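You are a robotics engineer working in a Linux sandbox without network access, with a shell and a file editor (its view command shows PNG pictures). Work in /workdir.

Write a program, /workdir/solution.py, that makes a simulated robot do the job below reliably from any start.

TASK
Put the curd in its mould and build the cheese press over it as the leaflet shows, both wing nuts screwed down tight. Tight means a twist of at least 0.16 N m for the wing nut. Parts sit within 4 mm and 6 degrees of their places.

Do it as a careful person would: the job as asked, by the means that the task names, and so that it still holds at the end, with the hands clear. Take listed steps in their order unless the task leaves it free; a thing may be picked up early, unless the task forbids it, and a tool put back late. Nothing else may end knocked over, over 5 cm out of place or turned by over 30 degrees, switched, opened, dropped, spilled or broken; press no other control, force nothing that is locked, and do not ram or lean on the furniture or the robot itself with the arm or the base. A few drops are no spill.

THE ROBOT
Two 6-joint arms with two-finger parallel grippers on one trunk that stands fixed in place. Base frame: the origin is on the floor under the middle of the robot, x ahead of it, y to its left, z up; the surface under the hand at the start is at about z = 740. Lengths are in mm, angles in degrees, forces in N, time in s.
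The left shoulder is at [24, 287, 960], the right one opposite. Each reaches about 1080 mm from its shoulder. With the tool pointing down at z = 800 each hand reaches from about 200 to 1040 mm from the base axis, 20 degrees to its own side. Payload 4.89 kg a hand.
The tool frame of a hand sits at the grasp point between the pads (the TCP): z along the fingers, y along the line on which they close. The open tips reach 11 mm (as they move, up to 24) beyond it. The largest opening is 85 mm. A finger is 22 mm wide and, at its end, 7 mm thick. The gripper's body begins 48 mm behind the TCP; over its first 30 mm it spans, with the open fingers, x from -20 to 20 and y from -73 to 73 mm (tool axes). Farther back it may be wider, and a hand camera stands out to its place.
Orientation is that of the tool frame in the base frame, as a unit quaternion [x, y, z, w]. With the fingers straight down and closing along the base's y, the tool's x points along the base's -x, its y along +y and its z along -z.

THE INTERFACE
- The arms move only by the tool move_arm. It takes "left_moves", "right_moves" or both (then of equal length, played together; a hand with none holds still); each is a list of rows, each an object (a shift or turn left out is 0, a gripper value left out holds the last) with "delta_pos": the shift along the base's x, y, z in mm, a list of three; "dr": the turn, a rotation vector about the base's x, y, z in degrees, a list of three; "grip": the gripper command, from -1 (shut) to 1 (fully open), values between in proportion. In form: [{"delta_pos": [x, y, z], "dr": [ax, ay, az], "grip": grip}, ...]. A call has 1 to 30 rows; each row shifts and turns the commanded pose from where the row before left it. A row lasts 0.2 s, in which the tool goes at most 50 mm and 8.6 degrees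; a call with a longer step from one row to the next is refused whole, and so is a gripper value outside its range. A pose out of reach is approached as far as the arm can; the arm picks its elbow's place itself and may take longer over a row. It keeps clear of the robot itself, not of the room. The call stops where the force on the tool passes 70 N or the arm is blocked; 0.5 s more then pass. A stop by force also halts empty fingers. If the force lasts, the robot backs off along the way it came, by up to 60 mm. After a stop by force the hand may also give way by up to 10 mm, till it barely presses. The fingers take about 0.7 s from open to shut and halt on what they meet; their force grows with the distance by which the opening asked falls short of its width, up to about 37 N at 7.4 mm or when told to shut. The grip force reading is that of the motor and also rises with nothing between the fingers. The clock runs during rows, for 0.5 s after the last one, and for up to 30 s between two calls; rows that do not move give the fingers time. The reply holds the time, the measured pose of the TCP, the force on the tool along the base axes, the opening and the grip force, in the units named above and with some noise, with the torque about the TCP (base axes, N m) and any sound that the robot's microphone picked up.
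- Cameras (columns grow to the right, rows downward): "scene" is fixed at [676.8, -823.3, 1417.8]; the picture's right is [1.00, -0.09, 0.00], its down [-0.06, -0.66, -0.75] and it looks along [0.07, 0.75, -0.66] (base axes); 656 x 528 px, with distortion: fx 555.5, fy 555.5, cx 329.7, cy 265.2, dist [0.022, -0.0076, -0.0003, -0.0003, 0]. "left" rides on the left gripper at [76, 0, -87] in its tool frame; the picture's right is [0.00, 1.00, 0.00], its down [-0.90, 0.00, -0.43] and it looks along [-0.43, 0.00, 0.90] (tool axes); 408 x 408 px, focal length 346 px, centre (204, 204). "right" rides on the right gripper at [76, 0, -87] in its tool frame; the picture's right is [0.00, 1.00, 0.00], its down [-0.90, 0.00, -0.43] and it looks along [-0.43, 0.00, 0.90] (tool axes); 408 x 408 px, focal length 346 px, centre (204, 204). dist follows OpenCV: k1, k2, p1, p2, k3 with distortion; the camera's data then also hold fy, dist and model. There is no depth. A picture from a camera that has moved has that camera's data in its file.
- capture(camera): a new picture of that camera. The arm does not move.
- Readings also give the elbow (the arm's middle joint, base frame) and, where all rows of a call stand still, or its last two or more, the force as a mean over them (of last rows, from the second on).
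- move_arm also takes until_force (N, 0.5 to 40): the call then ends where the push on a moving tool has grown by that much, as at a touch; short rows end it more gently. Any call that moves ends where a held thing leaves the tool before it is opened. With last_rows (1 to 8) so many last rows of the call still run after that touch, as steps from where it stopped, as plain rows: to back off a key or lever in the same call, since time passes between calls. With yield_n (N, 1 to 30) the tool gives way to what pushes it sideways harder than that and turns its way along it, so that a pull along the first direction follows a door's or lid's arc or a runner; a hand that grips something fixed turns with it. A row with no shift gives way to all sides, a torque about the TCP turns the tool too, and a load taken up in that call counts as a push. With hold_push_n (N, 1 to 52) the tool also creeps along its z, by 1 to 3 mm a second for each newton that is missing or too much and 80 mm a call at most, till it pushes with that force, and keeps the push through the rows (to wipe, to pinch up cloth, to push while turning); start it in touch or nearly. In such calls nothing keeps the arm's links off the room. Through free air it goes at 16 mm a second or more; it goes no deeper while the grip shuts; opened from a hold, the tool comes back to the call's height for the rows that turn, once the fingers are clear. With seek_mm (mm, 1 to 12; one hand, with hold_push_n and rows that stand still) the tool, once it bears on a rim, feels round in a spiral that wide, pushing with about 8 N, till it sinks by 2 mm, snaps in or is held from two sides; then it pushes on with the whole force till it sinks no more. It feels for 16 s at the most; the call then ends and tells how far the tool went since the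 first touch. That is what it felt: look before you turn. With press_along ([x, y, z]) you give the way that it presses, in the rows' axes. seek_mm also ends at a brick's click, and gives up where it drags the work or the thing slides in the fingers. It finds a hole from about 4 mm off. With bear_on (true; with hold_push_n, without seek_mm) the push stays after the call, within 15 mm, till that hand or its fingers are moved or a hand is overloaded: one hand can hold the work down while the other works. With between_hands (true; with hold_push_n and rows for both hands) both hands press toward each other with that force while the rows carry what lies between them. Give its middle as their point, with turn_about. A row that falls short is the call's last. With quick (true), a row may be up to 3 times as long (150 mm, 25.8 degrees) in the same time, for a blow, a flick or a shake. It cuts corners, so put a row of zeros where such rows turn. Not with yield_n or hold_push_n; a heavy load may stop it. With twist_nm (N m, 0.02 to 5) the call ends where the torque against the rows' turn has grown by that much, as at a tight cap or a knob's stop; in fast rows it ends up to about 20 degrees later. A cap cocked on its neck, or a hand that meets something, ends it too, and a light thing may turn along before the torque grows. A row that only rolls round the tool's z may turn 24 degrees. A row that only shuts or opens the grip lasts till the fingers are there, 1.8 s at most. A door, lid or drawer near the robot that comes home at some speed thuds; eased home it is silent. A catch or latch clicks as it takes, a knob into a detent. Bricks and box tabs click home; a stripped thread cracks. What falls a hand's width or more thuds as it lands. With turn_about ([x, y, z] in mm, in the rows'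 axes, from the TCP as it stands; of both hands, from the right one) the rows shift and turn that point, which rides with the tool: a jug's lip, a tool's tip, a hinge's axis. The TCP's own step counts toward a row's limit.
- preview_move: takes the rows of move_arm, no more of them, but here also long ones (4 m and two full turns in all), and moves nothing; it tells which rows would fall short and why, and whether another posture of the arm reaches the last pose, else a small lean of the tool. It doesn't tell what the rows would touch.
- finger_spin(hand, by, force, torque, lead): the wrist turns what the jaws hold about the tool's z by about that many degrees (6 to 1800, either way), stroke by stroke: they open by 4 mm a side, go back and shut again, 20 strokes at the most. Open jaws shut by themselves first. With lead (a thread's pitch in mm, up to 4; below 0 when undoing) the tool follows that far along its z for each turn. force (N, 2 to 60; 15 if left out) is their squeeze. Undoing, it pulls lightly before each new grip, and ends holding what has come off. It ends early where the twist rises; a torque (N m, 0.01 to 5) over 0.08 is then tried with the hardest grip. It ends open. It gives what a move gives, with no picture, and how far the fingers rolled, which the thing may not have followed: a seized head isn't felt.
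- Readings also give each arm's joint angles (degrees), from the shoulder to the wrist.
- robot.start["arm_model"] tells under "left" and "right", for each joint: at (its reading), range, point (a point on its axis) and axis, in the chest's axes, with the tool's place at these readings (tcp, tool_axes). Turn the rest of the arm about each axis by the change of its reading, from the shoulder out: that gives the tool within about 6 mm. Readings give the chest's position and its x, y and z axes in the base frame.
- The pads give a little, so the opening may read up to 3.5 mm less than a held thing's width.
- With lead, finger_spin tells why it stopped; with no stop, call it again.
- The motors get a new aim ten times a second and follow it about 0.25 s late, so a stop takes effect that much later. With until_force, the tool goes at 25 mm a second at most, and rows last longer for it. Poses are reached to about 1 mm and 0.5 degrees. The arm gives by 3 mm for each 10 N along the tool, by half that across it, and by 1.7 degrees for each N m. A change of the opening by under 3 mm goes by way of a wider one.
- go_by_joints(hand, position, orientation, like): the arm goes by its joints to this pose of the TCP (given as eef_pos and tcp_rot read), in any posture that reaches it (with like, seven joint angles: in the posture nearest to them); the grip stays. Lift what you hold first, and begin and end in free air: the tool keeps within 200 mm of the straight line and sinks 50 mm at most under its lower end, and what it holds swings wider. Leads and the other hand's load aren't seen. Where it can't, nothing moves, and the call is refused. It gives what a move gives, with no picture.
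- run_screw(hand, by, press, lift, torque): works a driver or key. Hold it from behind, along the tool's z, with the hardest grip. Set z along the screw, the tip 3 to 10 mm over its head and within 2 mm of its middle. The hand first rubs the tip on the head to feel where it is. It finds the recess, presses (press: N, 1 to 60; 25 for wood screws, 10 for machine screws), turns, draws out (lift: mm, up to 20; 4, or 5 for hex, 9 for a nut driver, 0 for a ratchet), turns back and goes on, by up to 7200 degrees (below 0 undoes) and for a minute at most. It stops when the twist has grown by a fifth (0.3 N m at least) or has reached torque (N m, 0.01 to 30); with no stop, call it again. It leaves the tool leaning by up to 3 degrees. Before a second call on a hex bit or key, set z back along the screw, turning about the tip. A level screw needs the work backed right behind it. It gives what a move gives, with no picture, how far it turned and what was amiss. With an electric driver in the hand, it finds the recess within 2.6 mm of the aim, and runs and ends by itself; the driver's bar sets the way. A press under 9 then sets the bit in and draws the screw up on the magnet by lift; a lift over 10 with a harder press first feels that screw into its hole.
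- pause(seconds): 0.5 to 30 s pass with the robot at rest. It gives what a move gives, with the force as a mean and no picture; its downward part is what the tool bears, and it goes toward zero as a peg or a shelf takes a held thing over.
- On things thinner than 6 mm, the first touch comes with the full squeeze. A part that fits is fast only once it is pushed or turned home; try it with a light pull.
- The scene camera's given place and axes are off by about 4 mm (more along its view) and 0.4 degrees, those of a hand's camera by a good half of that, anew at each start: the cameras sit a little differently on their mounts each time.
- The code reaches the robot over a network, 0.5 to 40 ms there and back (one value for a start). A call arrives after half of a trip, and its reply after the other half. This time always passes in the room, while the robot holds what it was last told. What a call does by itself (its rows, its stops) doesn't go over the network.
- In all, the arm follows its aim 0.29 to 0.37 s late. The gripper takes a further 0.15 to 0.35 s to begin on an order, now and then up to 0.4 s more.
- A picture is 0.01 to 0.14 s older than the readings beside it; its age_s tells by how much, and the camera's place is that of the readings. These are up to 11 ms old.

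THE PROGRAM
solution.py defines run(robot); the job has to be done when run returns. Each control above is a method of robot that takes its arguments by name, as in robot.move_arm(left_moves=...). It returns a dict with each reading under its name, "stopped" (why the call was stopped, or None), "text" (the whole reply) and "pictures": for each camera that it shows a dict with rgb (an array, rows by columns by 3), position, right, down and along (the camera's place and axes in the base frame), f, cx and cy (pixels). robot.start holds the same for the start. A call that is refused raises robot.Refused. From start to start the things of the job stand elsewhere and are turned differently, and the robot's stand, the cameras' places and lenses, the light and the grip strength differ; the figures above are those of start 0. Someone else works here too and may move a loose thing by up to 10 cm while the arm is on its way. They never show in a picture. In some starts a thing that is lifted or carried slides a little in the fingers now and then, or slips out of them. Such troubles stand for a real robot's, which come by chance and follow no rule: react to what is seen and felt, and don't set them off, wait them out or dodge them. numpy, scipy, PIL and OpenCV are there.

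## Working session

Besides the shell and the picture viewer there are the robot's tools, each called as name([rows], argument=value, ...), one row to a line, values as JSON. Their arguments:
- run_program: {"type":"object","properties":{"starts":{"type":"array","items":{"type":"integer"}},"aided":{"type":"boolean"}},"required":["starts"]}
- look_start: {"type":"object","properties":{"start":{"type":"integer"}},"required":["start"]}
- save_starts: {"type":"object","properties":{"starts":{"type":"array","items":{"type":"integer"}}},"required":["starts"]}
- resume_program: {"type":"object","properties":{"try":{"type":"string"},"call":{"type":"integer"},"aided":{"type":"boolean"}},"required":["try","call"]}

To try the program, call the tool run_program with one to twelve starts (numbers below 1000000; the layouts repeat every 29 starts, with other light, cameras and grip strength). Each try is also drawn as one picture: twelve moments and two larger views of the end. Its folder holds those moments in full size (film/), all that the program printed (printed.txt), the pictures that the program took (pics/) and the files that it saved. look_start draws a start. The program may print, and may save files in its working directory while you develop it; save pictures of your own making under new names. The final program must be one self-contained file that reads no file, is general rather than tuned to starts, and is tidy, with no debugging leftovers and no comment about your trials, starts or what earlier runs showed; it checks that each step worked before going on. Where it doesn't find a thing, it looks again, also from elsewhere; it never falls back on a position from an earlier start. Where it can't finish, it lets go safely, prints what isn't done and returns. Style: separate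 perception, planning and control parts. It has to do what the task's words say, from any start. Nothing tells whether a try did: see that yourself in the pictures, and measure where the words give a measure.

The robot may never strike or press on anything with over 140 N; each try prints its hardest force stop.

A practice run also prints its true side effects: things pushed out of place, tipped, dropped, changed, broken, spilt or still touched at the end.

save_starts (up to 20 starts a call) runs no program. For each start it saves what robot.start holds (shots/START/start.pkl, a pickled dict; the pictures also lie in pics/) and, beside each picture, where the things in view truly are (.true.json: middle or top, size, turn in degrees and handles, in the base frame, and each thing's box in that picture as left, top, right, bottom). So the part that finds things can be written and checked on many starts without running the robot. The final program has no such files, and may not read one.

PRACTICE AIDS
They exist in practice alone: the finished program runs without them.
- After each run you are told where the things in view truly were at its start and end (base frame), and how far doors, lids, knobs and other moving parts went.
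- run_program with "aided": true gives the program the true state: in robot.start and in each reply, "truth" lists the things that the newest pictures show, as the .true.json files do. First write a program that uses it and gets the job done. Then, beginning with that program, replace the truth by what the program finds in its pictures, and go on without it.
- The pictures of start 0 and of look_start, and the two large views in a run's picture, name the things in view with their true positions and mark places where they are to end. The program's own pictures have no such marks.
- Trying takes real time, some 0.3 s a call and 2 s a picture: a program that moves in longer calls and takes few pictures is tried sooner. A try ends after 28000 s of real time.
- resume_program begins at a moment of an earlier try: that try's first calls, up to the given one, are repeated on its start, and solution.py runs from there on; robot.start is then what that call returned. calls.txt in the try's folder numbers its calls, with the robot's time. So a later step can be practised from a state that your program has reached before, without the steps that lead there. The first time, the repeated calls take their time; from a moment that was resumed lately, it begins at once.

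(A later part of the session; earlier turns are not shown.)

```bash
cd /workdir && cat src/d_plan.py; cat src/devtail.py
```

```text
# ------------------------------------------------------------------------------------------------
# Planning
# ------------------------------------------------------------------------------------------------

APPROACH = 45.0  # from how far back the hand comes straight in


class Linkage:
    """The geometry of one arm, in the posture that it starts in."""
    UPPER, FORE, OFFSET, WRIST, TOOL, GIRTH = 425.0, 392.0, 134.0, 100.0, 242.0, 47.0
    LOW = np.array([-165, -90, 10, -60, 15, -166.0])
    HIGH = np.array([165, 108, 158, 268, 165, 166.0])

    def __init__(self, shoulder):
        self.shoulder, self.side = shoulder, np.sign(shoulder[1])

    def joints(self, T):
        """The six joint angles for a pose of the tool; the elbow is straight if it is too far."""
        x, z = T[:3, 0], T[:3, 2]
        wrist = T[:3, 3] - self.TOOL * z - self.shoulder
        reach = np.sqrt(max(wrist[:2] @ wrist[:2] - self.OFFSET ** 2, 1))
        swivel = bearing(wrist) + np.degrees(np.arctan2(self.side * self.OFFSET, reach))
        ahead, aside = heading(swivel), heading(swivel + 90)
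        dip = np.arctan2(-z[2], z @ ahead)
        link = np.sin(dip) * ahead + np.cos(dip) * UP
        out, up = reach - self.WRIST * np.sin(dip), wrist[2] - self.WRIST * np.cos(dip)
        bend = (out ** 2 + up ** 2 - self.UPPER ** 2 - self.FORE ** 2) / (2 * self.UPPER * self.FORE)
        elbow = np.arccos(np.clip(bend, -1, 1))
        lift = np.arctan2(out, up) - np.arctan2(self.FORE * np.sin(elbow),
                                                self.UPPER + self.FORE * np.cos(elbow))
        swing = np.arccos(np.clip(-self.side * (z @ aside), -1, 1))
        roll = np.arctan2(self.side * (np.cross(link, x) @ z), -link @ x)
        angles = np.degrees([lift, elbow, lift + elbow + np.pi / 2 - dip, swing, roll])
        return np.array([-self.side * swivel, *angles])

    def reaches(self, T):
        q = self.joints(T)
        return bool(np.all((q > self.LOW) & (q < self.HIGH)))

    def turn_left(self, T):
        """How far the wrist can still turn clockwise."""
        return self.side * self.joints(T)[5] + self.HIGH[5]

    def drawn_in(self, T):
        """The pose itself, or one as much nearer to the shoulder as it takes to reach it."""
        for _ in range(50):
            if self.joints(T)[2] > self.LOW[2]:
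                break
            T = shifted(T, 4 * unit((self.shoulder - T[:3, 3]) * FLAT))
        return T

    def _axes(self, q):
        ahead, aside = heading(-self.side * q[0]), heading(90 - self.side * q[0])
        slopes = np.radians([q[1], q[1] + q[2], q[1] + q[2] - q[3] + 90, q[1] + q[2] - q[3] + 180])
        return -self.side * aside, np.outer(np.sin(slopes), ahead) + np.outer(np.cos(slopes), UP)

    def attitude(self, q):
        inward, (_, _, link, forward) = self._axes(q)
        z = np.sin(np.radians(q[4])) * forward + np.cos(np.radians(q[4])) * inward
        x = spin(-self.side * z, q[5]) @ -link
        return np.stack([x, np.cross(z, x), z], axis=1)

    def spine(self, T):
        """Points along the middle of the forearm and the wrist."""
        inward, (upper, fore, link, _) = self._axes(self.joints(T))
        legs = [self.shoulder + self.UPPER * upper, self.FORE * fore, self.OFFSET * inward,
                self.WRIST * link]
        bends = np.cumsum(legs, axis=0)
        return np.concatenate([np.linspace(a, b, 12) for a, b in zip(bends, bends[1:])])


@dataclass(eq=False)
class Grip:
    """A place to pinch a part: its y is the closing line, its z the plain way in; depth is how
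    far the finger tips best go past it."""
    frame: np.ndarray
    width: float
    depth: float


def grip(at, width, depth, attitude=down(0)):
    return Grip(pose(attitude, at), width, depth)


# The first grip of each kind is the one to build with; the others serve to lay it out afresh.
GRIPS = {
    BASE: [grip((ROD_X, 0, 200), 8, 14)],
    PAN: [grip((0, 47.3, 16), 4, 8, spin(X, -26.5) @ down(0))],
    MOULD: [grip((0, 0, 60), 69, 18)],
    CURD: [grip((0, 0, 43), 57, 10)],
    FOLLOWER: [grip((0, 0, 24), 14, 9), grip((0, 0, 6), 59, 6)],
    PUSHER: [grip((0, 0, 23), 46, 12)],
    BAR: [grip((-8, 0, 9), 32, 7), grip((50, 0, 9), 32, 7), grip((-50, 0, 9), 32, 7)],
    SPRING: [grip((0, 0, 18), 17.5, 10)],
    WASHER: [grip((0, 0, 3), 25, 4)],
    NUT: [grip((0, 0, 7), 16, 5.5), grip((0, 0, 18), 42, 8, down(90)), grip((16, 0, 17), 3.6, 4)],
}
TURNING_HOLD, TURNING_OPENING = pose(down(0), (0, 0, 27)), 54.0


@dataclass(eq=False)
class Grasp:
    """start is the part's pose, chosen among those that look alike; hold is the tool's pose in it."""
    link: Linkage
    start: np.ndarray
    hold: np.ndarray
    width: float
    opening: float


def cheapest(options, extra_cost):
    """Of (cost, option) pairs, the one that is cheapest with its extra cost added, or None."""
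    best = None
    for cost, option in sorted(options, key=lambda pair: pair[0]):
        if best and cost >= best[0]:
            break
        cost += extra_cost(option)
        if cost < (best[0] if best else np.inf):
            best = cost, option
    return best


def lowest(tool, opening):
    return (hand(round(opening)).solid.corners @ tool[2, :3]).min() + tool[2, 3]


def gaps(bench, link, tool, opening, ignored=(), load=None, limit=12.0):
    """The air that the arm, the hand and its load leave to each obstacle, up to a limit."""
    movers = [Thing(hand(round(opening)), tool)] + ([load] if load else [])
    spine = link.spine(tool)
    found = [min(thing.distance(spine, link.GIRTH + limit) - link.GIRTH,
                 *(mover.gap(thing, limit) for mover in movers))
             for thing in bench.things if thing not in ignored]
    found += [bench.room_at(np.concatenate([mover.corners for mover in movers])).min(),
              bench.room_at(spine).min() - link.GIRTH, spine[:, 2].min() - link.GIRTH - TABLE - 15]
    return np.minimum(found, limit)


def crowding(bench, link, tool, width, opening, ignored):
    """What it costs to come in to this pose open and to close there; infinite if it can't be."""
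    if not (link.reaches(tool) and link.reaches(backed(tool, APPROACH))):
        return np.inf
    least = np.inf
    for back, wide in ((0, opening), (0, width), (APPROACH / 2, opening), (APPROACH, opening)):
        least = np.minimum(least, gaps(bench, link, backed(tool, back), wide, ignored))
        if least.min() < 0.8:
            return np.inf
    q = link.joints(tool)
    return 9 * np.sum((1 - least / 12) ** 3) + abs(q[5]) / 120 + max(0, 30 - q[2]) / 20


def holds(thing, plain):
    """The (cost, start, hold, width) of ways to pinch a thing; plain ones are those to build with."""
    kind = thing.kind
    ends = [thing.pose, thing.flipped] if kind.reversible and thing.tilt > 45 else [thing.pose]
    starts = [end @ pose(spin(UP, yaw)) for end in ends
              for yaw in range(0, 360, 15 if kind.round else 180)]
    leans = [(roll, pose(spin(Y, pitch) @ spin(X, roll)))
             for pitch in ((0,) if plain else range(0, 360, 10))
             for roll in ((0,) if plain or kind.round else (0, -9, 9, -17, 17))]
    grips = enumerate(GRIPS[kind][:1] if plain else GRIPS[kind])
    for (rank, pinch), start, (roll, lean) in product(grips, starts, leans):
        frame = start @ pinch.frame @ lean
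        slant, skew, steep = frame[2, :3] * [1, 1, -1]
        if steep < 0.5 or abs(skew) > 0.46:
            continue
        touches = place(start @ pinch.frame, np.outer([1, -1], Y) * pinch.width / 2)
        tip, height = tip_reach(pinch.width), touches[:, 2].min() - TABLE - 0.6
        off_table = np.sign(slant) * max(0, 11 - height / (abs(slant) + steep)) * (abs(slant) > 0.15)
        for shy, dodge in product((0, 3, 6), (0,) if plain else (0, -6, 6)):
            tool = frame @ pose(position=(off_table + dodge, 0, pinch.depth - tip))
            tool = backed(tool, shy + max(0, TABLE + 0.6 - lowest(tool, pinch.width)) / steep)
            cover = min(tip - place(inverse(tool), touches)[:, 2].max(), 11 - abs(off_table + dodge))
            if cover > 0.6:
                cost = (np.degrees(np.arccos(min(steep, 1))) / 12 + abs(roll) / 5 + 1.5 * rank
                        + 0.7 * shy + 0.3 * abs(dodge) + 0.8 * max(0, 4 - cover))
                yield cost, start, inverse(start) @ tool, pinch.width


def rough_holds(thing):
    """Holds from above across whatever comes between the pads; the thing may shift in them."""
    for yaw, dodge in product(range(0, 360, 15), (0, -6, 6)):
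        frame = pose(down(yaw), thing.middle) @ pose(position=(dodge, 0, 0))
        points = place(inverse(frame) @ thing.pose, thing.kind.solid.points)
        across = points[np.abs(points[:, 0]) < 11, 1]
        width, depth = np.ptp(across), min(6, thing.middle[2] - TABLE - 1)
        if width < 72:
            tool = frame @ pose(position=(0, across.min() + width / 2, depth - tip_reach(width)))
            yield 14 + 0.3 * abs(dodge) + width / 8, thing.pose, inverse(thing.pose) @ tool, width


def grasps(links, options):
    """Each way to pinch a thing with each arm, the fingers opened wide or just enough."""
    for (cost, start, hold, width), link, spare in product(options, links, (19, 10)):
        cost += 2.5 * (spare < 19) + apart(start[:3, 3], link.shoulder) / 400
        yield cost, Grasp(link, start, hold, width, min(width + spare, WIDE_OPEN))


def picking_cost(bench, thing, grasp):
    tool = grasp.start @ grasp.hold
    if lowest(tool, grasp.opening) < TABLE + 0.3 or not grasp.link.reaches(tool):
        return np.inf
    if thing.kind is not PAN and Thing(hand(round(grasp.width + 6)), tool).gap(thing, 3) < 0.3:
        return np.inf
    failures = sum(np.linalg.norm(tool[:3, 3] - failed[:3, 3]) < 6
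                   and np.abs(tool - failed)[:3, :3].max() < 0.3 for failed in bench.failed_grasps)
    if failures > 1:
        return np.inf
    return 8 * failures + crowding(bench, grasp.link, tool, grasp.width, grasp.opening, [thing])


def seatings(bench, link, seat, target, hold, ignored):
    """The cost and the yaw with which this arm best brings a part to its seat, or None."""
    width = GRIPS[seat.kind][0].width
    options = []
    for yaw in range(0, 360, 180 if seat.kind is BAR else 10):
        tool = target @ pose(spin(UP, yaw)) @ hold
        if link.reaches(shifted(tool, UP * (seat.entry - seat.level + 25))):
            options.append((abs(link.turn_left(tool) - 315) / 10 * (seat.kind is NUT), yaw))
    return cheapest(options, lambda yaw: crowding(
        bench, link, target @ pose(spin(UP, yaw)) @ hold, width, width + 10, ignored))


def builders(bench, links, seat, target, ignored):
    """The arms that can bring a part to this seat, each with what that costs."""
    pinch = GRIPS[seat.kind][0]
    hold = backed(pinch.frame, tip_reach(pinch.width) - pinch.depth)
    found = {link: seatings(bench, link, seat, target, hold, ignored) for link in links}
    return {link: best[0] for link, best in found.items() if best}


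def plan_plain_grasp(bench, able, thing):
    """The cost and the grasp with which a thing can go straight to its seat, or None."""
    if thing.tilt > 0.5:
        return None
    options = [(cost + able[grasp.link], grasp) for cost, grasp in grasps(able, holds(thing, True))]
    return cheapest(options, lambda grasp: picking_cost(bench, thing, grasp))


def plan_turning_grasp(bench, links, nut, ignored):
    """The grasp of a nut on its rod that leaves the wrist most room to turn it, or None."""
    options = []
    for link, yaw in product(links, (0, 180)):
        grasp = Grasp(link, nut.pose @ pose(spin(UP, yaw)), TURNING_HOLD, 16, TURNING_OPENING)
        room = link.turn_left(grasp.start @ grasp.hold)
        options.append((apart(nut.middle, link.shoulder) / 100 + 20 * (room < 150), grasp))
    best = cheapest(options, lambda grasp: crowding(
        bench, grasp.link, grasp.start @ grasp.hold, grasp.width, grasp.opening, ignored))


def burdens(thing, loose):
    """The smaller parts that lie on a thing or lean against it."""
    return [other for other in loose
            if other.kind.solid.radius < 0.7 * thing.kind.solid.radius and other.gap(thing, 3) < 3]


def laid_out(thing, start, hold, width, opening):
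    """The most upright pose on the table that the hand can give a thing with this hold."""
    for leaving in (0, 10, 20, 30, 45, 60, 75, 90, 180):
        rest = Thing(thing.kind, levelled(start, start[:3, 3], leaving))
        rest.pose = shifted(rest.pose, UP * (TABLE - rest.corners[:, 2].min()))
        tool = rest.pose @ hold
        if tool[2, 2] < -0.45 and min(lowest(tool, width), lowest(tool, opening)) > TABLE - 1.2:
            return rest
    return None


def free_places(bench, thing, links, avoided):
    """The (cost, point) of open places on the table that the arms reach with ease."""
    taken = (bench.room <= 0) | (bench.inland < 25)
    for other in [other for other in bench.things if other is not thing] + list(avoided):
        taken |= footprint(other.corners, taken.shape, AREA[0, 0])
    space = CELL * ndimage.distance_transform_edt(~taken) - thing.kind.solid.half[:2].min()
    cost = np.maximum(0, 75 - space) / 8 + apart(AREA, thing.middle) / 120
    for link in links:
        far = apart(AREA, link.shoulder)
        cost += np.maximum(0, np.abs(far - 640) - 170) / 25 + np.maximum(0, far - 885) / 3
    cost[space < 14] = np.inf
    for _ in range(10):
        cell = np.unravel_index(np.argmin(cost), cost.shape)
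        if np.isfinite(cost[cell]):
            yield cost[cell], AREA[cell]
            cost[apart(AREA, AREA[cell]) < 40] = np.inf


def plan_rest(bench, thing, grasp, builder, avoided=()):
    """A pose on open table to which the grasp can bring the thing, handy for the builder, or None."""
    rest = laid_out(thing, grasp.start, grasp.hold, grasp.width, grasp.opening)
    if rest is None:
        return None
    options = []
    for cost, point in free_places(bench, thing, {grasp.link, builder}, avoided):
        cost += 25 * (plan_plain_grasp(bench, {builder: 0}, Thing(thing.kind, pose(position=point))) is None)
        moved = shifted(rest.pose, (point - rest.middle) * FLAT)
        options += [(cost + abs(yaw) / 150, turned(moved, spin(UP, yaw), point))
                    for yaw in range(-180, 180, 20)]

    def extra_cost(goal):
        there = Thing(thing.kind, goal)
        if not grasp.link.reaches(goal @ grasp.hold) or bench.at(bench.inland, there.corners).min() < 12:
            return np.inf
        air = min(there.gap(other, 30) for other in bench.things + list(avoided) if other is not thing)
        if min(air, bench.room_at(there.corners).min()) < 12:
            return np.inf
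        return (30 - air) / 6 + crowding(bench, grasp.link, goal @ grasp.hold, grasp.width,
                                         grasp.opening, [thing])

    best = cheapest(options, extra_cost)


def plan_laying_out(bench, links, thing, builder, avoided=()):
    """A grasp and a goal that leave the thing in the open and as upright as can be, or None."""
    options = []
    for cost, start, hold, width in [*holds(thing, False), *rough_holds(thing)]:
        rest = laid_out(thing, start, hold, width, min(width + 19, WIDE_OPEN))
        if rest:
            lean = angle((rest.pose @ hold)[:3, 2], -UP)
            options.append((cost + lean / 25 + rest.tilt / 7 + 14 * (rest.tilt > 25), start, hold, width))
    options = [(cost + 2 * (grasp.link is not builder), grasp) for cost, grasp in grasps(links, options)]
    for _ in range(6):
        best = cheapest(options, lambda grasp: picking_cost(bench, thing, grasp))
        if best is None:
            return None
        grasp = best[1]
        goal = plan_rest(bench, thing, grasp, builder, avoided)
        if goal is not None:
            return grasp, goal
        options = [(cost, other) for cost, other in options if other.link is not grasp.link
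                   or angle(other.hold[:3, 2], grasp.hold[:3, 2]) > 5]
    return None


def plan_views(bench, link, thing):
    """Up to three poses of the tool from which its camera sees the thing from well-spread sides."""
    options = []
    for yaw, lean, further in product(range(0, 360, 20), (0, 15, 30), (0, 60, 140)):
        attitude = down(yaw) @ spin(Y, -lean)
        sight = attitude @ MOUNT[:3, 2]
        eye = thing.middle - sight * (150 + thing.kind.solid.radius + further)
        tool = pose(attitude, eye - attitude @ MOUNT[:3, 3])
        if link.reaches(tool) and lowest(tool, WIDE_OPEN) > thing.corners[:, 2].max() + 38:
            options.append((lean / 8 + further / 30 + abs(link.joints(tool)[5]) / 60, tool))

    def extra_cost(tool):
        eye = (tool @ MOUNT)[:3, 3]
        top = thing.middle + UP * thing.kind.solid.half[2]
        hidden = any(other.kind.solid.hides(place(inverse(other.pose), [top]),
                                            place(inverse(other.pose), eye))[0]
                     for other in bench.things if other is not thing)
        if gaps(bench, link, tool, WIDE_OPEN, limit=20).min() < 20:
            return np.inf
        return 8 * hidden

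    chosen = []
    for _ in range(3):
        sights = [(tool @ MOUNT)[:3, 2] for tool in chosen]
        nearness = [max([0] + [40 - angle((tool @ MOUNT)[:3, 2], sight) for sight in sights])
                    for _, tool in options]
        best = cheapest([(cost + near / 3, tool) for (cost, tool), near in zip(options, nearness)
                         if near < 30], extra_cost)
        chosen += [best[1]] if best else []
    return sorted(chosen, key=lambda tool: link.joints(tool)[5])


def plan_calibration(link, base):
    """Poses over the base that turn the camera to three sides of it."""
    sides = [down(yaw - 20 * link.side) for yaw in (-110, 0, 110)]
    return [pose(side, base.middle * FLAT + back * side[:, 0] + UP * (TABLE + height))
            for side, back, height in zip(sides, (50, 30, 20), (300, 265, 265))]


def plan_lookouts(bench, link, point):
    """Poses from which the camera overlooks the table around a point, from three sides."""
    point = np.minimum(point, [np.inf, bench.wall - 240, np.inf])
    sides = [down(bearing(point - link.shoulder) + yaw) for yaw in (-60, 0, 60)]
    return [pose(side, point * FLAT + 70 * side[:, 0] + UP * (TABLE + 290)) for side in sides]


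def plan_high_route(link, start, goal):
    """A route above all that can stand on the table, for when the map isn't to be trusted."""
    height = max(start[2, 3], goal[2, 3], TABLE + 290)
    return [link.drawn_in(shifted(T, UP * height)) for T in ground_track(link, start, goal)] + [goal]


def ground_track(link, start, goal):
    """Poses at no height on the straight way from start to goal, turned as the wrist turns best."""
    first, last = link.joints(start), link.joints(goal)
    turn = np.linalg.norm(turn_between(start[:3, :3], goal[:3, :3]))
    count = int(max(apart(start[:3, 3], goal[:3, 3]) / 30, max(abs(last[5] - first[5]) - 30, turn) / 8)) + 2
    return [pose(link.attitude(q), at * FLAT) for q, at in
            zip(np.linspace(first, last, count), np.linspace(start[:3, 3], goal[:3, 3], count))]


def plan_route(bench, link, start, goal, opening, floor, load=None):
    """Poses that lead straight up, across no higher than the way demands, and down to the goal."""
    line = ground_track(link, start, goal)

    def is_clear(tool):
        carried = load and Thing(load.kind, tool @ inverse(start) @ load.pose)
        if min(lowest(tool, opening), carried.corners[:, 2].min() if load else np.inf) < floor:
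            return False
        return gaps(bench, link, tool, opening, [load], carried, 22).min() >= 22

    heights = []
    for T in line:
        height = max(min(start[2, 3], goal[2, 3]), heights[-1] - 30 if heights else start[2, 3])
        while height < TABLE + 380 and not is_clear(link.drawn_in(shifted(T, UP * height))):
            height += 10
        heights.append(height)
    heights[-1] = max(heights[-1], goal[2, 3])
    steps = np.abs(np.subtract.outer(*[np.arange(len(line))] * 2))
    heights = np.max(heights - 30 * np.maximum(steps - 1, 0), axis=1)
    return [link.drawn_in(shifted(T, UP * height)) for T, height in zip(line, heights)] + [goal]


def sweep_of(base, shift):
    return [Thing(BASE, shifted(base.pose, share * shift)) for share in (0.3, 0.65, 1)]


def plan_drag(bench, links, base, loose):
    """The least shift of the base that brings both rods within reach, and the parts in its way."""
    tops = place(base.pose, block((-ROD_X, 0, ROD_X), (0,), (ROD_TOP + 75,)))
    shifts = [length * heading(way) for length in range(10, 160, 10) for way in range(0, 360, 15)]
    options = [(np.linalg.norm(shift), shift) for shift in [np.zeros(3)] + shifts
               if all(any(link.reaches(pose(down(0), top + shift)) for link in links) for top in tops)]

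    def in_the_way(shift):
        sweep = sweep_of(base, shift)
        return [thing for thing in bench.things if thing is not base and shift.any()
                and min(thing.gap(ghost, 20) for ghost in sweep) < min(20, thing.gap(base, 20) - 1)]

    def extra_cost(shift):
        there = Thing(BASE, shifted(base.pose, shift))
        fixed = [thing.gap(there, 20) for thing in in_the_way(shift) if thing not in loose]
        if shift.any() and min(fixed + [bench.at(bench.inland, there.corners).min()]) < 10:
            return np.inf
        return 30 * len(in_the_way(shift))

    best = cheapest(options, extra_cost)
    return best and (best[1], in_the_way(best[1]))


# ---- development only ----
import json, pickle, time, traceback
LOG = open('log.txt', 'w'); STATE = dict(job=None, n=0, truth=[], clock=0, reply=None)
np.set_printoptions(precision=1, suppress=True, linewidth=200)
NAMES = {'press base': BASE, 'peg board': BOARD, 'curd saucer': SAUCER, 'whey pan': PAN, 'cheese mould': MOULD, 'wrapped curd': CURD, 'follower disc': FOLLOWER, 'blue pusher': PUSHER, 'press bar': BAR, 'press spring': SPRING, 'thick washer': WASHER, 'wing nut': NUT}
_print = print
def log(*a): _print(f"{STATE['clock']:6.1f} c{STATE.get('calls',0)}", *a, file=LOG, flush=True)
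def print(*a): log('##', *a); a[0].endswith('in its place.') or _print(*a)
class Spy:
    def __init__(s, robot): s.robot, s.start, s.Refused = robot, robot.start, robot.Refused
    def note(s, r): STATE['clock'] = r.get('clock', STATE['clock']); STATE['calls'] = STATE.get('calls', 0) + 1
    def pause(s, **k):
        r = s.robot.pause(**k); s.note(r); STATE['reply'] = r; return r
    def capture(s, **k):
        r = s.robot.capture(**k); s.note(r); STATE['truth'] = r.get('truth') or []; return r
    def move_arm(s, **k):
        r = s.robot.move_arm(**k); s.note(r); STATE['reply'] = r
        h = 'left' if 'left_moves' in k else 'right'; rows = k.pop(h + '_moves')
        d = sum(np.array(w.get('delta_pos', [0, 0, 0.])) for w in rows); a = np.linalg.norm(sum(np.array(w.get('dr', [0, 0, 0.])) for w in rows))
        sound = [l for l in r['text'].split('\n') if any(w in l.lower() for w in ('sound', 'hear', 'thud', 'crack', 'click', 'microph'))]
        log(f"   {h[0]} n{len(rows)} d{d} a{a:.1f} {k or ''} -> {np.array(r[h+'_eef_pos'])} F{np.array(r[h+'_wrist_force'])} M{r[h+'_moment']} w{r[h+'_opening']} g{r[h+'_grasp_force']}", 'STOP ' + r['stopped'][:150] if r['stopped'] else '', sound or '')
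        return r
def tell(t):
    c = [u for u in STATE['truth'] if NAMES.get(u['name']) is t.kind]; s = f"{t.kind.name} q{t.quality:.2f} {t.middle} z{t.pose[2,3]:.1f} tilt{t.tilt:.1f} yaw{bearing(t.pose[:3,0]):.1f}"
    if c:
        u = min(c, key=lambda u: np.linalg.norm(np.array(u['centre']) - t.middle)); s += f" | err{t.middle - u['centre']} foot{u['foot_top_z'][0]} tilt{u['tilt']} yaw{u['yaw']}"
    return s
def wrap_fn(name):
    f = globals()[name]
    def g(*a, **k):
        t0 = time.process_time(); r = f(*a, **k); log(f"  {name} {time.process_time()-t0:.1f}s", tell(r)); return r
    globals()[name] = g
for _n in ('refit', 'refit_held', 'recognise'): wrap_fn(_n)
def wrap_method(name):
    f = getattr(Job, name)
    def g(s, *a, **k):
        log('>', name, *[x.kind.name if hasattr(x, 'kind') else x.name if isinstance(x, Kind) else f'w{x.width:.0f}/{x.opening:.0f} lean{angle((x.start@x.hold)[:3,2],-UP):.0f}' if isinstance(x, Grasp) else '' for x in a]); return f(s, *a, **k)
    setattr(Job, name, g)
for _n in ('survey', 'sweep', 'inspect', 'search', 'pinch', 'set_down', 'lay_out', 'fill', 'put_on', 'lower', 'check_seated', 'start_nut', 'screw', 'bear_on', 'tighten', 'bring_base_within_reach', 'finish'): wrap_method(_n)
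_look = Arm.look
def look(s):
    v = _look(s); j = STATE['job']; n = STATE['n'] = STATE['n'] + 1; r = STATE['reply']
    cv2.imwrite(f'v{n:03d}.png', v.rgb[:, :, ::-1].astype(np.uint8)); things = j.bench.things if j.bench else []
    pickle.dump(dict(side=s.side, tool=s.tool, opening=s.opening, f=v.focal, centre=v.centre, mount=s.camera.mount, colour=s.camera.table_colour, things=[(t.kind.name, t.pose) for t in things], load=things.index(s.load) if s.load in things else None, truth=STATE['truth']), open(f'v{n:03d}.pkl', 'wb'))
    log(f"  look v{n:03d} {s.tool[:3,3]} F{np.array(r[s.side+'_wrist_force'])} M{r[s.side+'_moment']}"); return v
Arm.look = look
_survey = Job.survey
def survey(s):
    _survey(s); b = s.bench
    pickle.dump((b.bare, b.inland, b.room, [(t.kind.name, t.pose) for t in b.things]), open('bench.pkl', 'wb'))
    for t in b.things:
        if t.kind is not PEG: log('  map', tell(t))
Job.survey = survey
_init = Job.__init__
def init(s, robot): STATE['job'] = s; _init(s, Spy(robot))
Job.__init__ = init
_run = run
def run(robot):
    try: _run(robot)
    except Exception: log(traceback.format_exc()); _print(traceback.format_exc()[-600:])
```

```bash
cd /workdir && ls; ls -d tries/017* 2>/dev/null | head -20; cat lg.sh f.sh; cat tmp/sum.py | head -40
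```

```text
dev.py
explib.py
f.sh
geo.py
lg.sh
mk.sh
mont.py
pics
runs
shots
solution.py
src
start0
tmp
truth.py
#!/bin/bash
# lg.sh DIR FROM TO : log lines in a time range
awk -v a=$2 -v b=$3 '$1+0>=a && $1+0<=b' /workdir/runs/$1/log.txt | sed 's/STOP stopped in row/STOP/; s/: the force on the tool changed.*//; s/  */ /g; s/\[ /[/g' | cut -c1-${4:-200}
#!/bin/bash
sed 's/STOP stopped in row/STOP/; s/: the force on the tool changed.*//; s/: the torque grew.*//; s/  */ /g; s/\[ /[/g; s/{.twist_nm.: \([0-9.]*\)}/TW/; s/{.until_force.: \([0-9.]*\)}/UF\1/; s/ (left hand)\| (right hand)//; s/ a0.0 / /; s/refit\(_held\)\? [0-9.]*s/refit\1/' | cut -c1-${1:-160}
import sys,glob,re
for pat in sys.argv[1:]:
  for d in sorted(glob.glob(f'/workdir/runs/{pat}*')):
    o=[];t=0
    for l in open(d+'/log.txt'):
        m=re.match(r'\s*([\d.]+) c(\d+)\s+(.*)',l)
        if not m: o.append('EXC '+l.strip()[-90:]) if 'Error' in l else 0;continue
        t,c,s=m.groups()
        if s.startswith('> fill'): o.append(f'\n  ' if 0 else '|')
        elif s.startswith('> pinch'): o.append(s.split()[2][:4] if s.split()[2]!='wing' else 'nut')
        elif s.startswith('> put_on'): o.append('p')
        elif s.startswith('> set_down'): o.append('D')
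        elif s.startswith('> search'): o.append('S')
        elif s.startswith('> sweep') and float(t)>100: o.append('W')
        elif s.startswith('> inspect'): o.append('i')
        elif s.startswith('> tighten'): o.append('T')
        elif 'seek_mm' in s: o.append('k')
        elif s.startswith('##') and 'is in its place' not in s and 'Not done' not in s: o.append(f'<{float(t):.0f} '+s[3:].replace('The ','').replace('A wing nut holds against ','').rstrip('.')[:42]+'>')
        if re.search('thud|crack|click',s): o.append(f'[{float(t):.0f} SOUND]')
        if 'blocked' in s or 'passed' in s: o.append(f'[{float(t):.0f} BLOCK]')
    print(d.split('/')[-1][4:],f'{float(t):.0f}s',re.sub(r'(?<=\b[pikSDW]) (?=[pikSDW]\b)','',' '.join(o)))
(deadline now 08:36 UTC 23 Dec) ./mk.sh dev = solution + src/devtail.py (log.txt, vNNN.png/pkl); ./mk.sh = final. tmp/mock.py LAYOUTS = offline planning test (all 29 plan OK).
```

```bash
cd /workdir && python3 tmp/sum.py 017; grep -n '> screw\|> tighten' runs/017_start24/log.txt | head -30
```

```text
start20 1606s SiSiSiSi | pan p <220 base is no longer where it was> DiSi | pan p | moul p | curd p | foll pi | push p | bar p | spri pp | spri <627 spring is no longer where it was> Si | spri Di | spri pk | bar p | wash p | wash pk | nut p | nut p <1181 0.21 N m> T <1189 base is no longer where it was> SiiiWiiiWiiiWiii <1601 job has to stop: a base is nowhere to be s>
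start22 1682s SiiSiWiSiSi | pan pi | moul p | curd p | foll pi | push p | bar p | spri p | spri pppp <675 spring would not go into its place> Di | spri pkpk | bar pk | wash pk | wash pk | nut pppp <1137 0.27 N m> | nut Di | nut p <1220 base is no longer where it was> DiSiiiWiiiWiiiWiii <1676 job has to stop: a base is nowhere to be s>
start24 1017s SiSiSiSi | pan p | moul p | curd p | foll pi | push p | bar pp | spri p | spri pk | bar p | wash pk | wash p | nut p | nut p T <962 0.21 N m> <991 0.34 N m> <1009 0.27 N m> <1017 press is built and tight>
start25 912s SiSiSiSiiiWi | pan p | moul p | curd p | foll pi <469 follower is not to be seen in its place> SiiiWiiiWiiiWiii <904 job has to stop: a follower is nowhere to >
start4 1221s SiSiSiSi | pan p | moul p | curd p | foll ppi | push p | bar p | spri pk | spri Di | spri pk | nut Di | bar p | wash pk | wash pk | nut p <932 0.25 N m> | nut p <964 base is no longer where it was> DiSii | nut p <1212 0.30 N m> T <1221 press is built and tight>
start53 1150s SiSiSiSi | pan p | moul p | curd p | foll pi | push p | bar pk | spri pkpk | spri pk | bar p | wash pi | wash <698 washer is not between the fingers> Sii | wash pk | nut p <960 0.26 N m> | nut p T <1119 0.24 N m> <1142 0.40 N m> <1150 press is built and tight>
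start54 1466s SiSiSiSi | pan p | moul <238 mould is no longer where it was> Si | moul p | curd p | foll pi | push p | bar p | spri pk | spri p | bar pk | wash p <666 washer has slipped from the fingers> Si | wash p | wash <765 washer did not sit right in the fingers> Si | wash p | nut p | nut p <1059 base is no longer where it was> DiSii | nut p <1318 0.25 N m> T <1333 base is no longer where it was> Sii T <1440 0.23 N m> <1458 0.21 N m> <1466 press is built and tight>
start9 812s SiSiSiSi | pan p <213 base is no longer where it was> DiSi | pan <322 pan has slipped from the fingers> Si | pan <387 pan has slipped from the fingers> Si | pan <458 pan has slipped from the fingers> Si | pan <528 pan did not sit right in the fingers> Si | pan <592 pan did not sit right in the fingers> Si | pan <654 pan has slipped from the fingers> Si | pan <725 pan has slipped from the fingers> Si | pan <802 pan did not sit right in the fingers> <802 job has to stop: a step has failed too oft>
544: 736.5 c455 > screw  wing nut 
618: 859.2 c524 > screw  wing nut 
662: 940.3 c566 > tighten
669: 951.8 c572 > screw  wing nut 
684: 977.4 c588 > screw  wing nut 
700:1005.3 c606 > screw  wing nut 
```

```bash
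cd /workdir && ./lg.sh 017_start24 725 1017 | ./f.sh 150 | sed -n '1,22p;40,62p;110,175p'
```

```text
 725.9 c448 l n2 d[0. 0. -7.8] UF3.0 -> [674.8 -109.9 983.4] F[0.3 1. -1.6] M[0.01, -0.01, -0.01] w15.6 g21.9 STOP 2
 729.3 c450 l n6 d[0. 0. 0.] a90.0 {'hold_push_n': 4} -> [674.2 -110. 983.2] F[-2.1 3.1 4.1] M[0.0, 0.05, 0.04] w15.6 g21.6 
 731.1 c451 l n6 d[0. 0. 0.] a90.0 {'hold_push_n': 4} -> [674.5 -109.5 982.8] F[-2.4 2.3 2.6] M[0.04, 0.04, 0.04] w15.6 g22.3 
 733.0 c452 l n6 d[0. 0. 0.] a90.0 {'hold_push_n': 4} -> [675. -109.6 982.5] F[-0.6 3.3 3.7] M[0.04, 0.03, 0.01] w15.6 g22.0 
 734.2 c453 l n2 d[0. 0. 4.] UF3.0 -> [675.2 -109.8 982.5] F[-2.1 2.4 0.1] M[0.0, -0.01, 0.01] w15.6 g22.1 STOP 2
 736.5 c455 l n1 d[-0.3 0.3 -0.1] a0.3 -> [675.3 -109.9 982.6] F[-1.4 2.5 1.2] M[-0.01, -0.03, 0.03] w15.6 g21.4 
 736.5 c455 > screw wing nut 
 738.0 c456 l n1 d[0. 0. 0.] -> [675.3 -109.9 982.5] F[0.1 -0.7 0. ] M[0.04, 0.01, 0.0] w54.1 g0.1 
 740.2 c457 l n8 d[-0. -0. 1.2] a180.0 -> [674.4 -110.3 983.6] F[-0.3 -0.4 -0.2] M[0.04, -0.03, -0.01] w54.1 g0.1 
 741.8 c458 l n1 d[0. 0. 0.] -> [674.1 -110.3 984. ] F[0.1 0.2 -0.9] M[0.0, -0.02, -0.01] w15.9 g22.1 
 744.1 c459 l n8 d[0. 0. -0.6] a180.0 TW -> [675.3 -109.6 983.3] F[2.6 1.4 -0.2] M[0.05, -0.08, 0.03] w15.9 g22.0 
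 745.5 c460 l n1 d[0. 0. 0.] -> [674.2 -110.1 983.3] F[0. -0.6 0.7] M[-0.02, -0.01, -0.01] w54.0 g0.1 
 747.8 c461 l n8 d[0. 0. -0.2] a180.0 -> [675. -109. 983.5] F[-0.1 -0.6 0.6] M[0.02, -0.02, 0.03] w54.0 g0.0 
 749.4 c462 l n1 d[0. 0. 0.] -> [675.1 -109.3 983.7] F[0.5 -1.5 -0.6] M[-0.02, -0.03, 0.0] w16.0 g21.9 
 751.6 c463 l n8 d[0. 0. -0.6] a180.0 TW -> [673.9 -110.2 983. ] F[-1. 0.4 -0.1] M[-0.11, -0.02, 0.05] w16.0 g21.7 
 753.1 c464 l n1 d[0. 0. 0.] -> [673.9 -110.2 983. ] F[0.1 -0.1 0.1] M[-0.01, -0.03, -0.04] w54.0 g0.0 
 755.3 c465 l n8 d[0. 0. -0.5] a180.0 -> [674.8 -109.8 982.3] F[-0.1 -0.2 1.5] M[0.0, -0.02, -0.05] w54.0 g0.0 
 756.8 c466 l n1 d[0. 0. 0.] -> [674.7 -109.8 981.8] F[0.8 1.1 -0.1] M[0.02, 0.02, -0.01] w15.9 g21.9 
 759.0 c467 l n8 d[0. 0. -0.6] a180.0 TW -> [674.2 -109.6 981.4] F[2.5 -2.4 -0.4] M[-0.07, -0.06, 0.01] w15.9 g21.3 
 760.9 c468 l n1 d[0. 0. 0.] -> [673.7 -109. 981.3] F[-0.2 0.1 0.8] M[-0.01, 0.0, -0.03] w54.1 g0.0 
 763.1 c469 l n8 d[-0. -0. 0.6] a180.0 -> [675.5 -110.2 980.9] F[-0.3 -0.1 0.2] M[0.01, -0.02, 0.0] w54.1 g0.0 
 764.7 c470 l n1 d[0. 0. 0.] -> [675.2 -109.9 981. ] F[-1.4 1.9 -0.4] M[0.03, 0.04, 0.02] w16.0 g21.7 
 798.2 c488 l n1 d[0. 0. 0.] -> [674.6 -110. 979.3] F[0.2 -1.4 0.1] M[0.01, 0.03, -0.02] w54.1 g0.2 
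 800.4 c489 l n8 d[-0. 0. -0.6] a180.0 -> [675.3 -110.9 977.9] F[-0.1 -0.5 0.2] M[-0.02, 0.01, 0.02] w54.1 g0.1 
 802.1 c490 l n1 d[0. 0. 0.] -> [674.6 -110.1 977.9] F[-0.7 2.3 -1. ] M[0.02, 0.04, 0.0] w16.0 g22.1 
 804.3 c491 l n8 d[-0. 0. -0.6] a180.0 TW -> [674.5 -109.7 977.5] F[2.9 -3.1 0. ] M[-0.04, -0.04, 0.01] w16.0 g22.3 
 805.8 c492 l n1 d[0. 0. 0.] -> [674.6 -109.8 978.3] F[-0.4 -0.1 0.4] M[0.0, 0.03, 0.01] w53.9 g0.1 
 808.0 c493 l n8 d[0. 0. -0.2] a180.0 -> [674.6 -109.7 977.7] F[-0.2 0.2 -1.1] M[0.0, 0.0, -0.01] w53.9 g0.1 
 809.4 c494 l n1 d[0. 0. 0.] -> [674.5 -109.8 977.7] F[0. -0.1 0.8] M[-0.04, -0.02, -0.01] w15.9 g21.8 
 811.7 c495 l n8 d[0. 0. -0.6] a180.0 TW -> [673.9 -109.8 977. ] F[-0.9 0.4 -0.1] M[-0.08, -0.01, 0.04] w15.9 g21.8 
 813.1 c496 l n1 d[0. 0. 0.] -> [673.9 -109.8 976.9] F[0.5 0.5 -0.5] M[0.0, 0.0, -0.01] w53.9 g0.0 
 814.5 c497 l n4 d[-0.3 -0.5 45. ] -> [673.3 -110.3 1021.7] F[0.1 -0.8 0.3] M[0.0, -0.01, -0.01] w53.9 g0.1 
 814.5 c497 ## The wing nut is in its place.
 814.5 c497 > fill wing nut
 814.5 c497 > pinch wing nut w16/35 lean0
 820.7 c498 l n27 d[-223.3 590.3 48.3] a150.9 -> [454.2 478.6 1070.5] F[-0.1 -0.5 -0.1] M[0.01, 0.02, -0.01] w53.9 g0.1 
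 825.1 c499 r n18 d[195. 23.6 -257.1] a37.3 -> [644.8 -457.7 810. ] F[0.3 -0.3 -0.4] M[-0.02, -0.03, -0.03] w35.3 g0.1 
 826.1 c501 look v079 [644.8 -457.6 810.3] F[0. -0.4 0. ] M[0.0, 0.0, 0.03]
 826.1 c501 refit wing nut q0.84 [646.9 -457.1 751. ] z740.0 tilt0.0 yaw-142.3 | err[-0.1 -0.1 -0. ] foot740.0 tilt0 yaw-143.0
 827.0 c502 r n1 d[1.5 0.3 0.2] a0.4 -> [646.9 -457.3 810.2] F[0.1 -0.7 0. ] M[-0.01, -0.02, -0.03] w35.3 g0.2 
 830.0 c503 r n12 d[0. 0.2 -44.5] a0.5 UF5 -> [648.2 -456. 766.2] F[0.6 0.5 -0.1] M[0.02, 0.0, -0.01] w35.3 g0.0 
 831.0 c505 look v080 [648.2 -456. 766.2] F[0. -0.3 -0.6] M[0.01, -0.01, 0.02]
 831.0 c505 refit wing nut q0.83 [646.8 -457.3 751. ] z740.0 tilt0.0 yaw-142.6 | err[-0.2 -0.3 -0. ] foot740.0 tilt0 yaw-143.0
 831.9 c506 r n1 d[-1. -0.9 -0.4] a0.3 -> [647.2 -456.4 766.4] F[0.3 0. -0.1] M[0.0, -0.01, 0.05] w35.3 g0.1 
 832.8 c507 r n1 d[-0.3 -0.6 -0.5] a0.2 -> [646.8 -458.1 766.6] F[0.1 -0.4 -0.6] M[0.01, 0.02, 0.02] w35.3 g0.0 
 915.3 c553 r n1 d[0. 0. 0.] -> [796. -11.1 978.4] F[0.5 0.4 -0.3] M[-0.02, -0.04, 0.0] w54.1 g0.0 
 917.6 c554 r n8 d[-0. -0. 1.] a180.0 -> [795. -12.5 978.6] F[0.2 0.5 0. ] M[-0.01, 0.01, 0.01] w53.9 g0.1 
 919.5 c555 r n1 d[0. 0. 0.] -> [795.5 -12.6 978.7] F[2.2 0. -0.2] M[0.05, 0.02, 0.01] w15.2 g21.8 
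 921.7 c556 r n8 d[0. 0. -0.6] a180.0 TW -> [795.5 -11.4 978.1] F[4.6 2. 1.9] M[-0.04, -0.07, 0.02] w15.2 g21.8 
 923.8 c557 r n1 d[0. 0. 0.] -> [795.5 -11.4 978.1] F[0.6 -0.1 0.5] M[0.03, -0.01, 0.0] w54.2 g0.0 
 926.0 c558 r n8 d[-0. -0. 0.6] a180.0 -> [795. -11.4 978.6] F[0.3 -0.7 -1. ] M[0.0, 0.0, -0.03] w54.2 g0.0 
 927.6 c559 r n1 d[0. 0. 0.] -> [795.6 -11.4 978.6] F[2.3 -0.6 0.2] M[0.0, -0.02, 0.03] w14.6 g22.1 
 929.9 c560 r n8 d[0. 0. -0.6] a180.0 TW -> [795.7 -12.1 978.3] F[-2.6 2.4 1.7] M[-0.02, 0.05, 0.03] w14.6 g21.3 
 931.3 c561 r n1 d[0. 0. 0.] -> [796.1 -13.1 978.3] F[0.2 0.1 -0.2] M[0.02, 0.0, 0.02] w54.3 g0.1 
 933.6 c562 r n8 d[0. 0. -0.2] a180.0 -> [795.5 -13.1 977.8] F[0.3 -0.4 0.1] M[0.01, -0.03, -0.01] w54.3 g0.1 
 935.2 c563 r n1 d[0. 0. 0.] -> [795.6 -13. 977.8] F[0.1 -0.6 -0.3] M[0.0, 0.04, 0.04] w14.8 g22.3 
 937.4 c564 r n8 d[0. 0. -0.6] a180.0 TW -> [796. -10.7 977.6] F[0. 2.5 0.6] M[-0.03, 0.04, 0.02] w14.8 g21.7 
 938.9 c565 r n1 d[0. 0. 0.] -> [795.5 -11.6 976.6] F[0.8 -0.3 -0.3] M[-0.01, 0.0, -0.02] w54.2 g0.0 
 940.3 c566 r n4 d[-1.4 -0.8 45. ] -> [793.3 -12.9 1020. ] F[-0.2 -0.8 0.2] M[0.02, -0.01, 0.0] w54.1 g0.1 
 940.3 c566 ## The wing nut is in its place.
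 940.3 c566 > tighten
 945.2 c567 r n21 d[-118. -97.1 2.5] a128.3 -> [675.6 -110.2 1024.8] F[0.2 -0.5 0.2] M[0.0, 0.0, 0.0] w54.5 g0.1 
 946.2 c569 look v082 [675.7 -110.1 1024.7] F[0.4 -0.6 -0.2] M[0.01, 0.0, -0.02]
 946.2 c569 refit base q0.87 [735.5 -60.1 850. ] z740.0 tilt0.0 yaw39.0 | err[-0.5 -0.1 0. ] foot740.0 tilt0 yaw39.0
 947.1 c570 r n1 d[-0.3 0.8 -1.6] a0.2 -> [675.1 -109.2 1022.4] F[0.1 -0.3 0.1] M[-0.02, 0.01, -0.02] w53.9 g0.1 
 950.1 c571 r n12 d[0.2 0.7 -44.9] a0.4 UF5 -> [675.8 -107.5 978.2] F[-0.4 -0.9 0.3] M[-0.02, 0.01, 0.01] w53.9 g0.0 
 951.8 c572 r n1 d[0. 0. 0.] -> [676.3 -108.3 978.1] F[1.7 -1.5 -0.8] M[-0.05, -0.05, -0.01] w15.7 g22.1 
 951.8 c572 > screw wing nut 
 955.2 c573 r n18 d[0. 0. -0.6] a178.1 TW -> [673.3 -108.5 977.7] F[-1.3 0.1 -1. ] M[0.04, 0.05, -0.16] w14.7 g21.8 STOP 14
 955.2 c573 > bear_on 
 957.2 c575 r n2 d[0. 0. 0.] a2.0 -> [673.3 -108.8 977.6] F[-2.3 2.5 -0.6] M[-0.02, 0.07, 0.09] w14.7 g22.0 
 959.2 c577 r n2 d[0. 0. 0.] a2.0 -> [673.5 -108.9 977.7] F[-1.2 3.5 0.4] M[-0.03, 0.03, 0.19] w14.7 g21.8 
 961.3 c579 r n2 d[0. 0. 0.] a2.0 -> [673.2 -108.6 977.7] F[2.2 2.1 -0.3] M[-0.02, -0.02, 0.27] w14.9 g21.6 
 962.3 c580 ## A wing nut holds against 0.21 N m.
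 963.5 c581 r n1 d[0. 0. 0.] -> [672.9 -109.4 978.1] F[0. 0.9 -0.3] M[0.01, 0.0, -0.01] w54.4 g0.1 
 965.0 c582 r n4 d[-0. -0.1 45. ] -> [673.2 -108.3 1022.9] F[0.6 0.8 -0.4] M[-0.01, 0.0, 0.02] w54.4 g0.1 
 971.1 c583 r n27 d[121.3 97.3 -0.4] a180.9 -> [795.8 -11.4 1022.6] F[0.7 1.3 0.9] M[0.01, 0.03, -0.03] w54.4 g0.0 
 972.1 c585 look v083 [795.8 -11.4 1022.7] F[-0.6 0.6 0.1] M[-0.02, 0.0, 0.0]
 972.1 c585 refit base q0.88 [735.1 -59.6 850. ] z740.0 tilt0.0 yaw38.1 | err[0.1 -0.6 0. ] foot740.0 tilt0 yaw38.0
 973.0 c586 r n1 d[-0.6 -0.1 -0.2] a0.7 -> [795.7 -11.5 1022.6] F[0.4 0. 0.9] M[0.0, 0.0, -0.02] w54.4 g0.1 
 976.0 c587 r n12 d[0.1 0.5 -45.1] a0.5 UF5 -> [795.1 -12.1 976.7] F[0.7 -0.3 -0.2] M[0.01, -0.01, 0.02] w54.4 g0.0 
 977.4 c588 r n1 d[0. 0. 0.] -> [795.7 -12. 977.2] F[1.8 0. 0.8] M[0.0, -0.05, 0.01] w14.9 g21.7 
 977.4 c588 > screw wing nut 
 980.6 c589 r n19 d[0. 0. -0.6] a180.0 TW -> [795.9 -11.4 976.6] F[-0.2 1.3 -0.5] M[-0.02, 0.02, -0.2] w15.5 g22.1 STOP 13
 980.6 c589 > bear_on 
 982.6 c591 r n2 d[0. 0. 0.] a2.0 -> [796. -11.4 976.6] F[-0.7 0.1 0.2] M[-0.04, 0.02, 0.04] w15.1 g21.9 
 984.7 c593 r n2 d[0. 0. 0.] a2.0 -> [796. -11.3 976.6] F[-0.3 1.4 0. ] M[-0.01, -0.01, 0.07] w15.1 g21.8 
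 986.7 c595 r n2 d[0. 0. 0.] a2.0 -> [796.2 -11.4 976.6] F[-1.1 2. 0.9] M[0.02, 0.04, 0.21] w15.1 g21.5 
 989.6 c597 r n2 d[0. 0. 0.] a2.0 -> [796.2 -11.6 976.7] F[0.3 -0.3 1. ] M[-0.03, 0.06, 0.36] w15.4 g22.0 
 990.6 c598 ## A wing nut holds against 0.34 N m.
 993.0 c599 r n1 d[0. 0. 0.] -> [796.3 -11.5 977.1] F[-0.1 -0.1 0.2] M[0.02, 0.01, -0.03] w54.3 g0.0 
 994.4 c600 r n4 d[-1.1 -0.3 45. ] -> [793.5 -11.4 1022.4] F[-0.1 0. -0.5] M[0.02, 0.01, 0.04] w54.3 g0.0 
 998.9 c601 r n19 d[-119.4 -96.2 -0.4] a119.7 -> [672.6 -108.7 1022.3] F[-0.3 0. -0.4] M[0.04, 0.03, 0.01] w54.3 g0.1 
 999.9 c603 look v084 [672.7 -108.6 1022.3] F[0.4 -0.5 -0.5] M[-0.01, 0.02, 0.0]
 999.9 c603 refit base q0.82 [735.5 -60.1 850. ] z740.0 tilt0.0 yaw37.8 | err[0.5 -0.1 0. ] foot740.0 tilt0 yaw38.0
1000.8 c604 r n1 d[1.1 0.6 -0.2] a0.1 -> [674.7 -107.5 1021.3] F[0.4 0. 0.3] M[0.01, -0.01, 0.0] w54.3 g0.1 
1003.8 c605 r n12 d[-0.4 0.2 -44.2] a0.1 UF5 -> [675.3 -108. 976.7] F[0.3 -0.5 0.2] M[0.0, -0.03, 0.0] w54.3 g0.1 
1005.3 c606 r n1 d[0. 0. 0.] -> [674.5 -107.9 976.7] F[-3.5 -0.6 0.7] M[-0.03, 0.07, -0.04] w14.9 g22.0 
1005.3 c606 > screw wing nut 
1006.3 c607 r n19 d[-0. 0. -0.6] a180.0 TW -> [673.8 -106.6 976.7] F[-1.5 3.6 -0.1] M[0.03, -0.02, -0.07] w14.9 g21.4 STOP 3
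1006.3 c607 > bear_on 
1008.3 c609 r n2 d[0. 0. 0.] a2.0 -> [674.1 -107.2 976.8] F[-1.8 2.3 1.3] M[0.07, 0.01, 0.31] w15.0 g22.1 
1009.3 c610 ## A wing nut holds against 0.27 N m.
1010.8 c611 r n1 d[0. 0. 0.] -> [674.7 -108.3 976.8] F[0.3 -0.8 0. ] M[-0.02, 0.01, -0.01] w54.0 g0.1 
1012.2 c612 r n4 d[0.2 -0.1 45. ] -> [675.3 -106.9 1021.8] F[0.5 -0.1 -0.7] M[0.02, 0.01, 0.05] w54.0 g0.0 
1012.2 c612 > finish
1016.9 c613 r n20 d[-225.3 -373.1 48.2] a72.9 -> [449.9 -481.4 1068.5] F[-0.4 0.4 -0.3] M[-0.01, 0.0, -0.01] w54.0 g0.1 
1016.9 c613 ## The press is built and tight.
```

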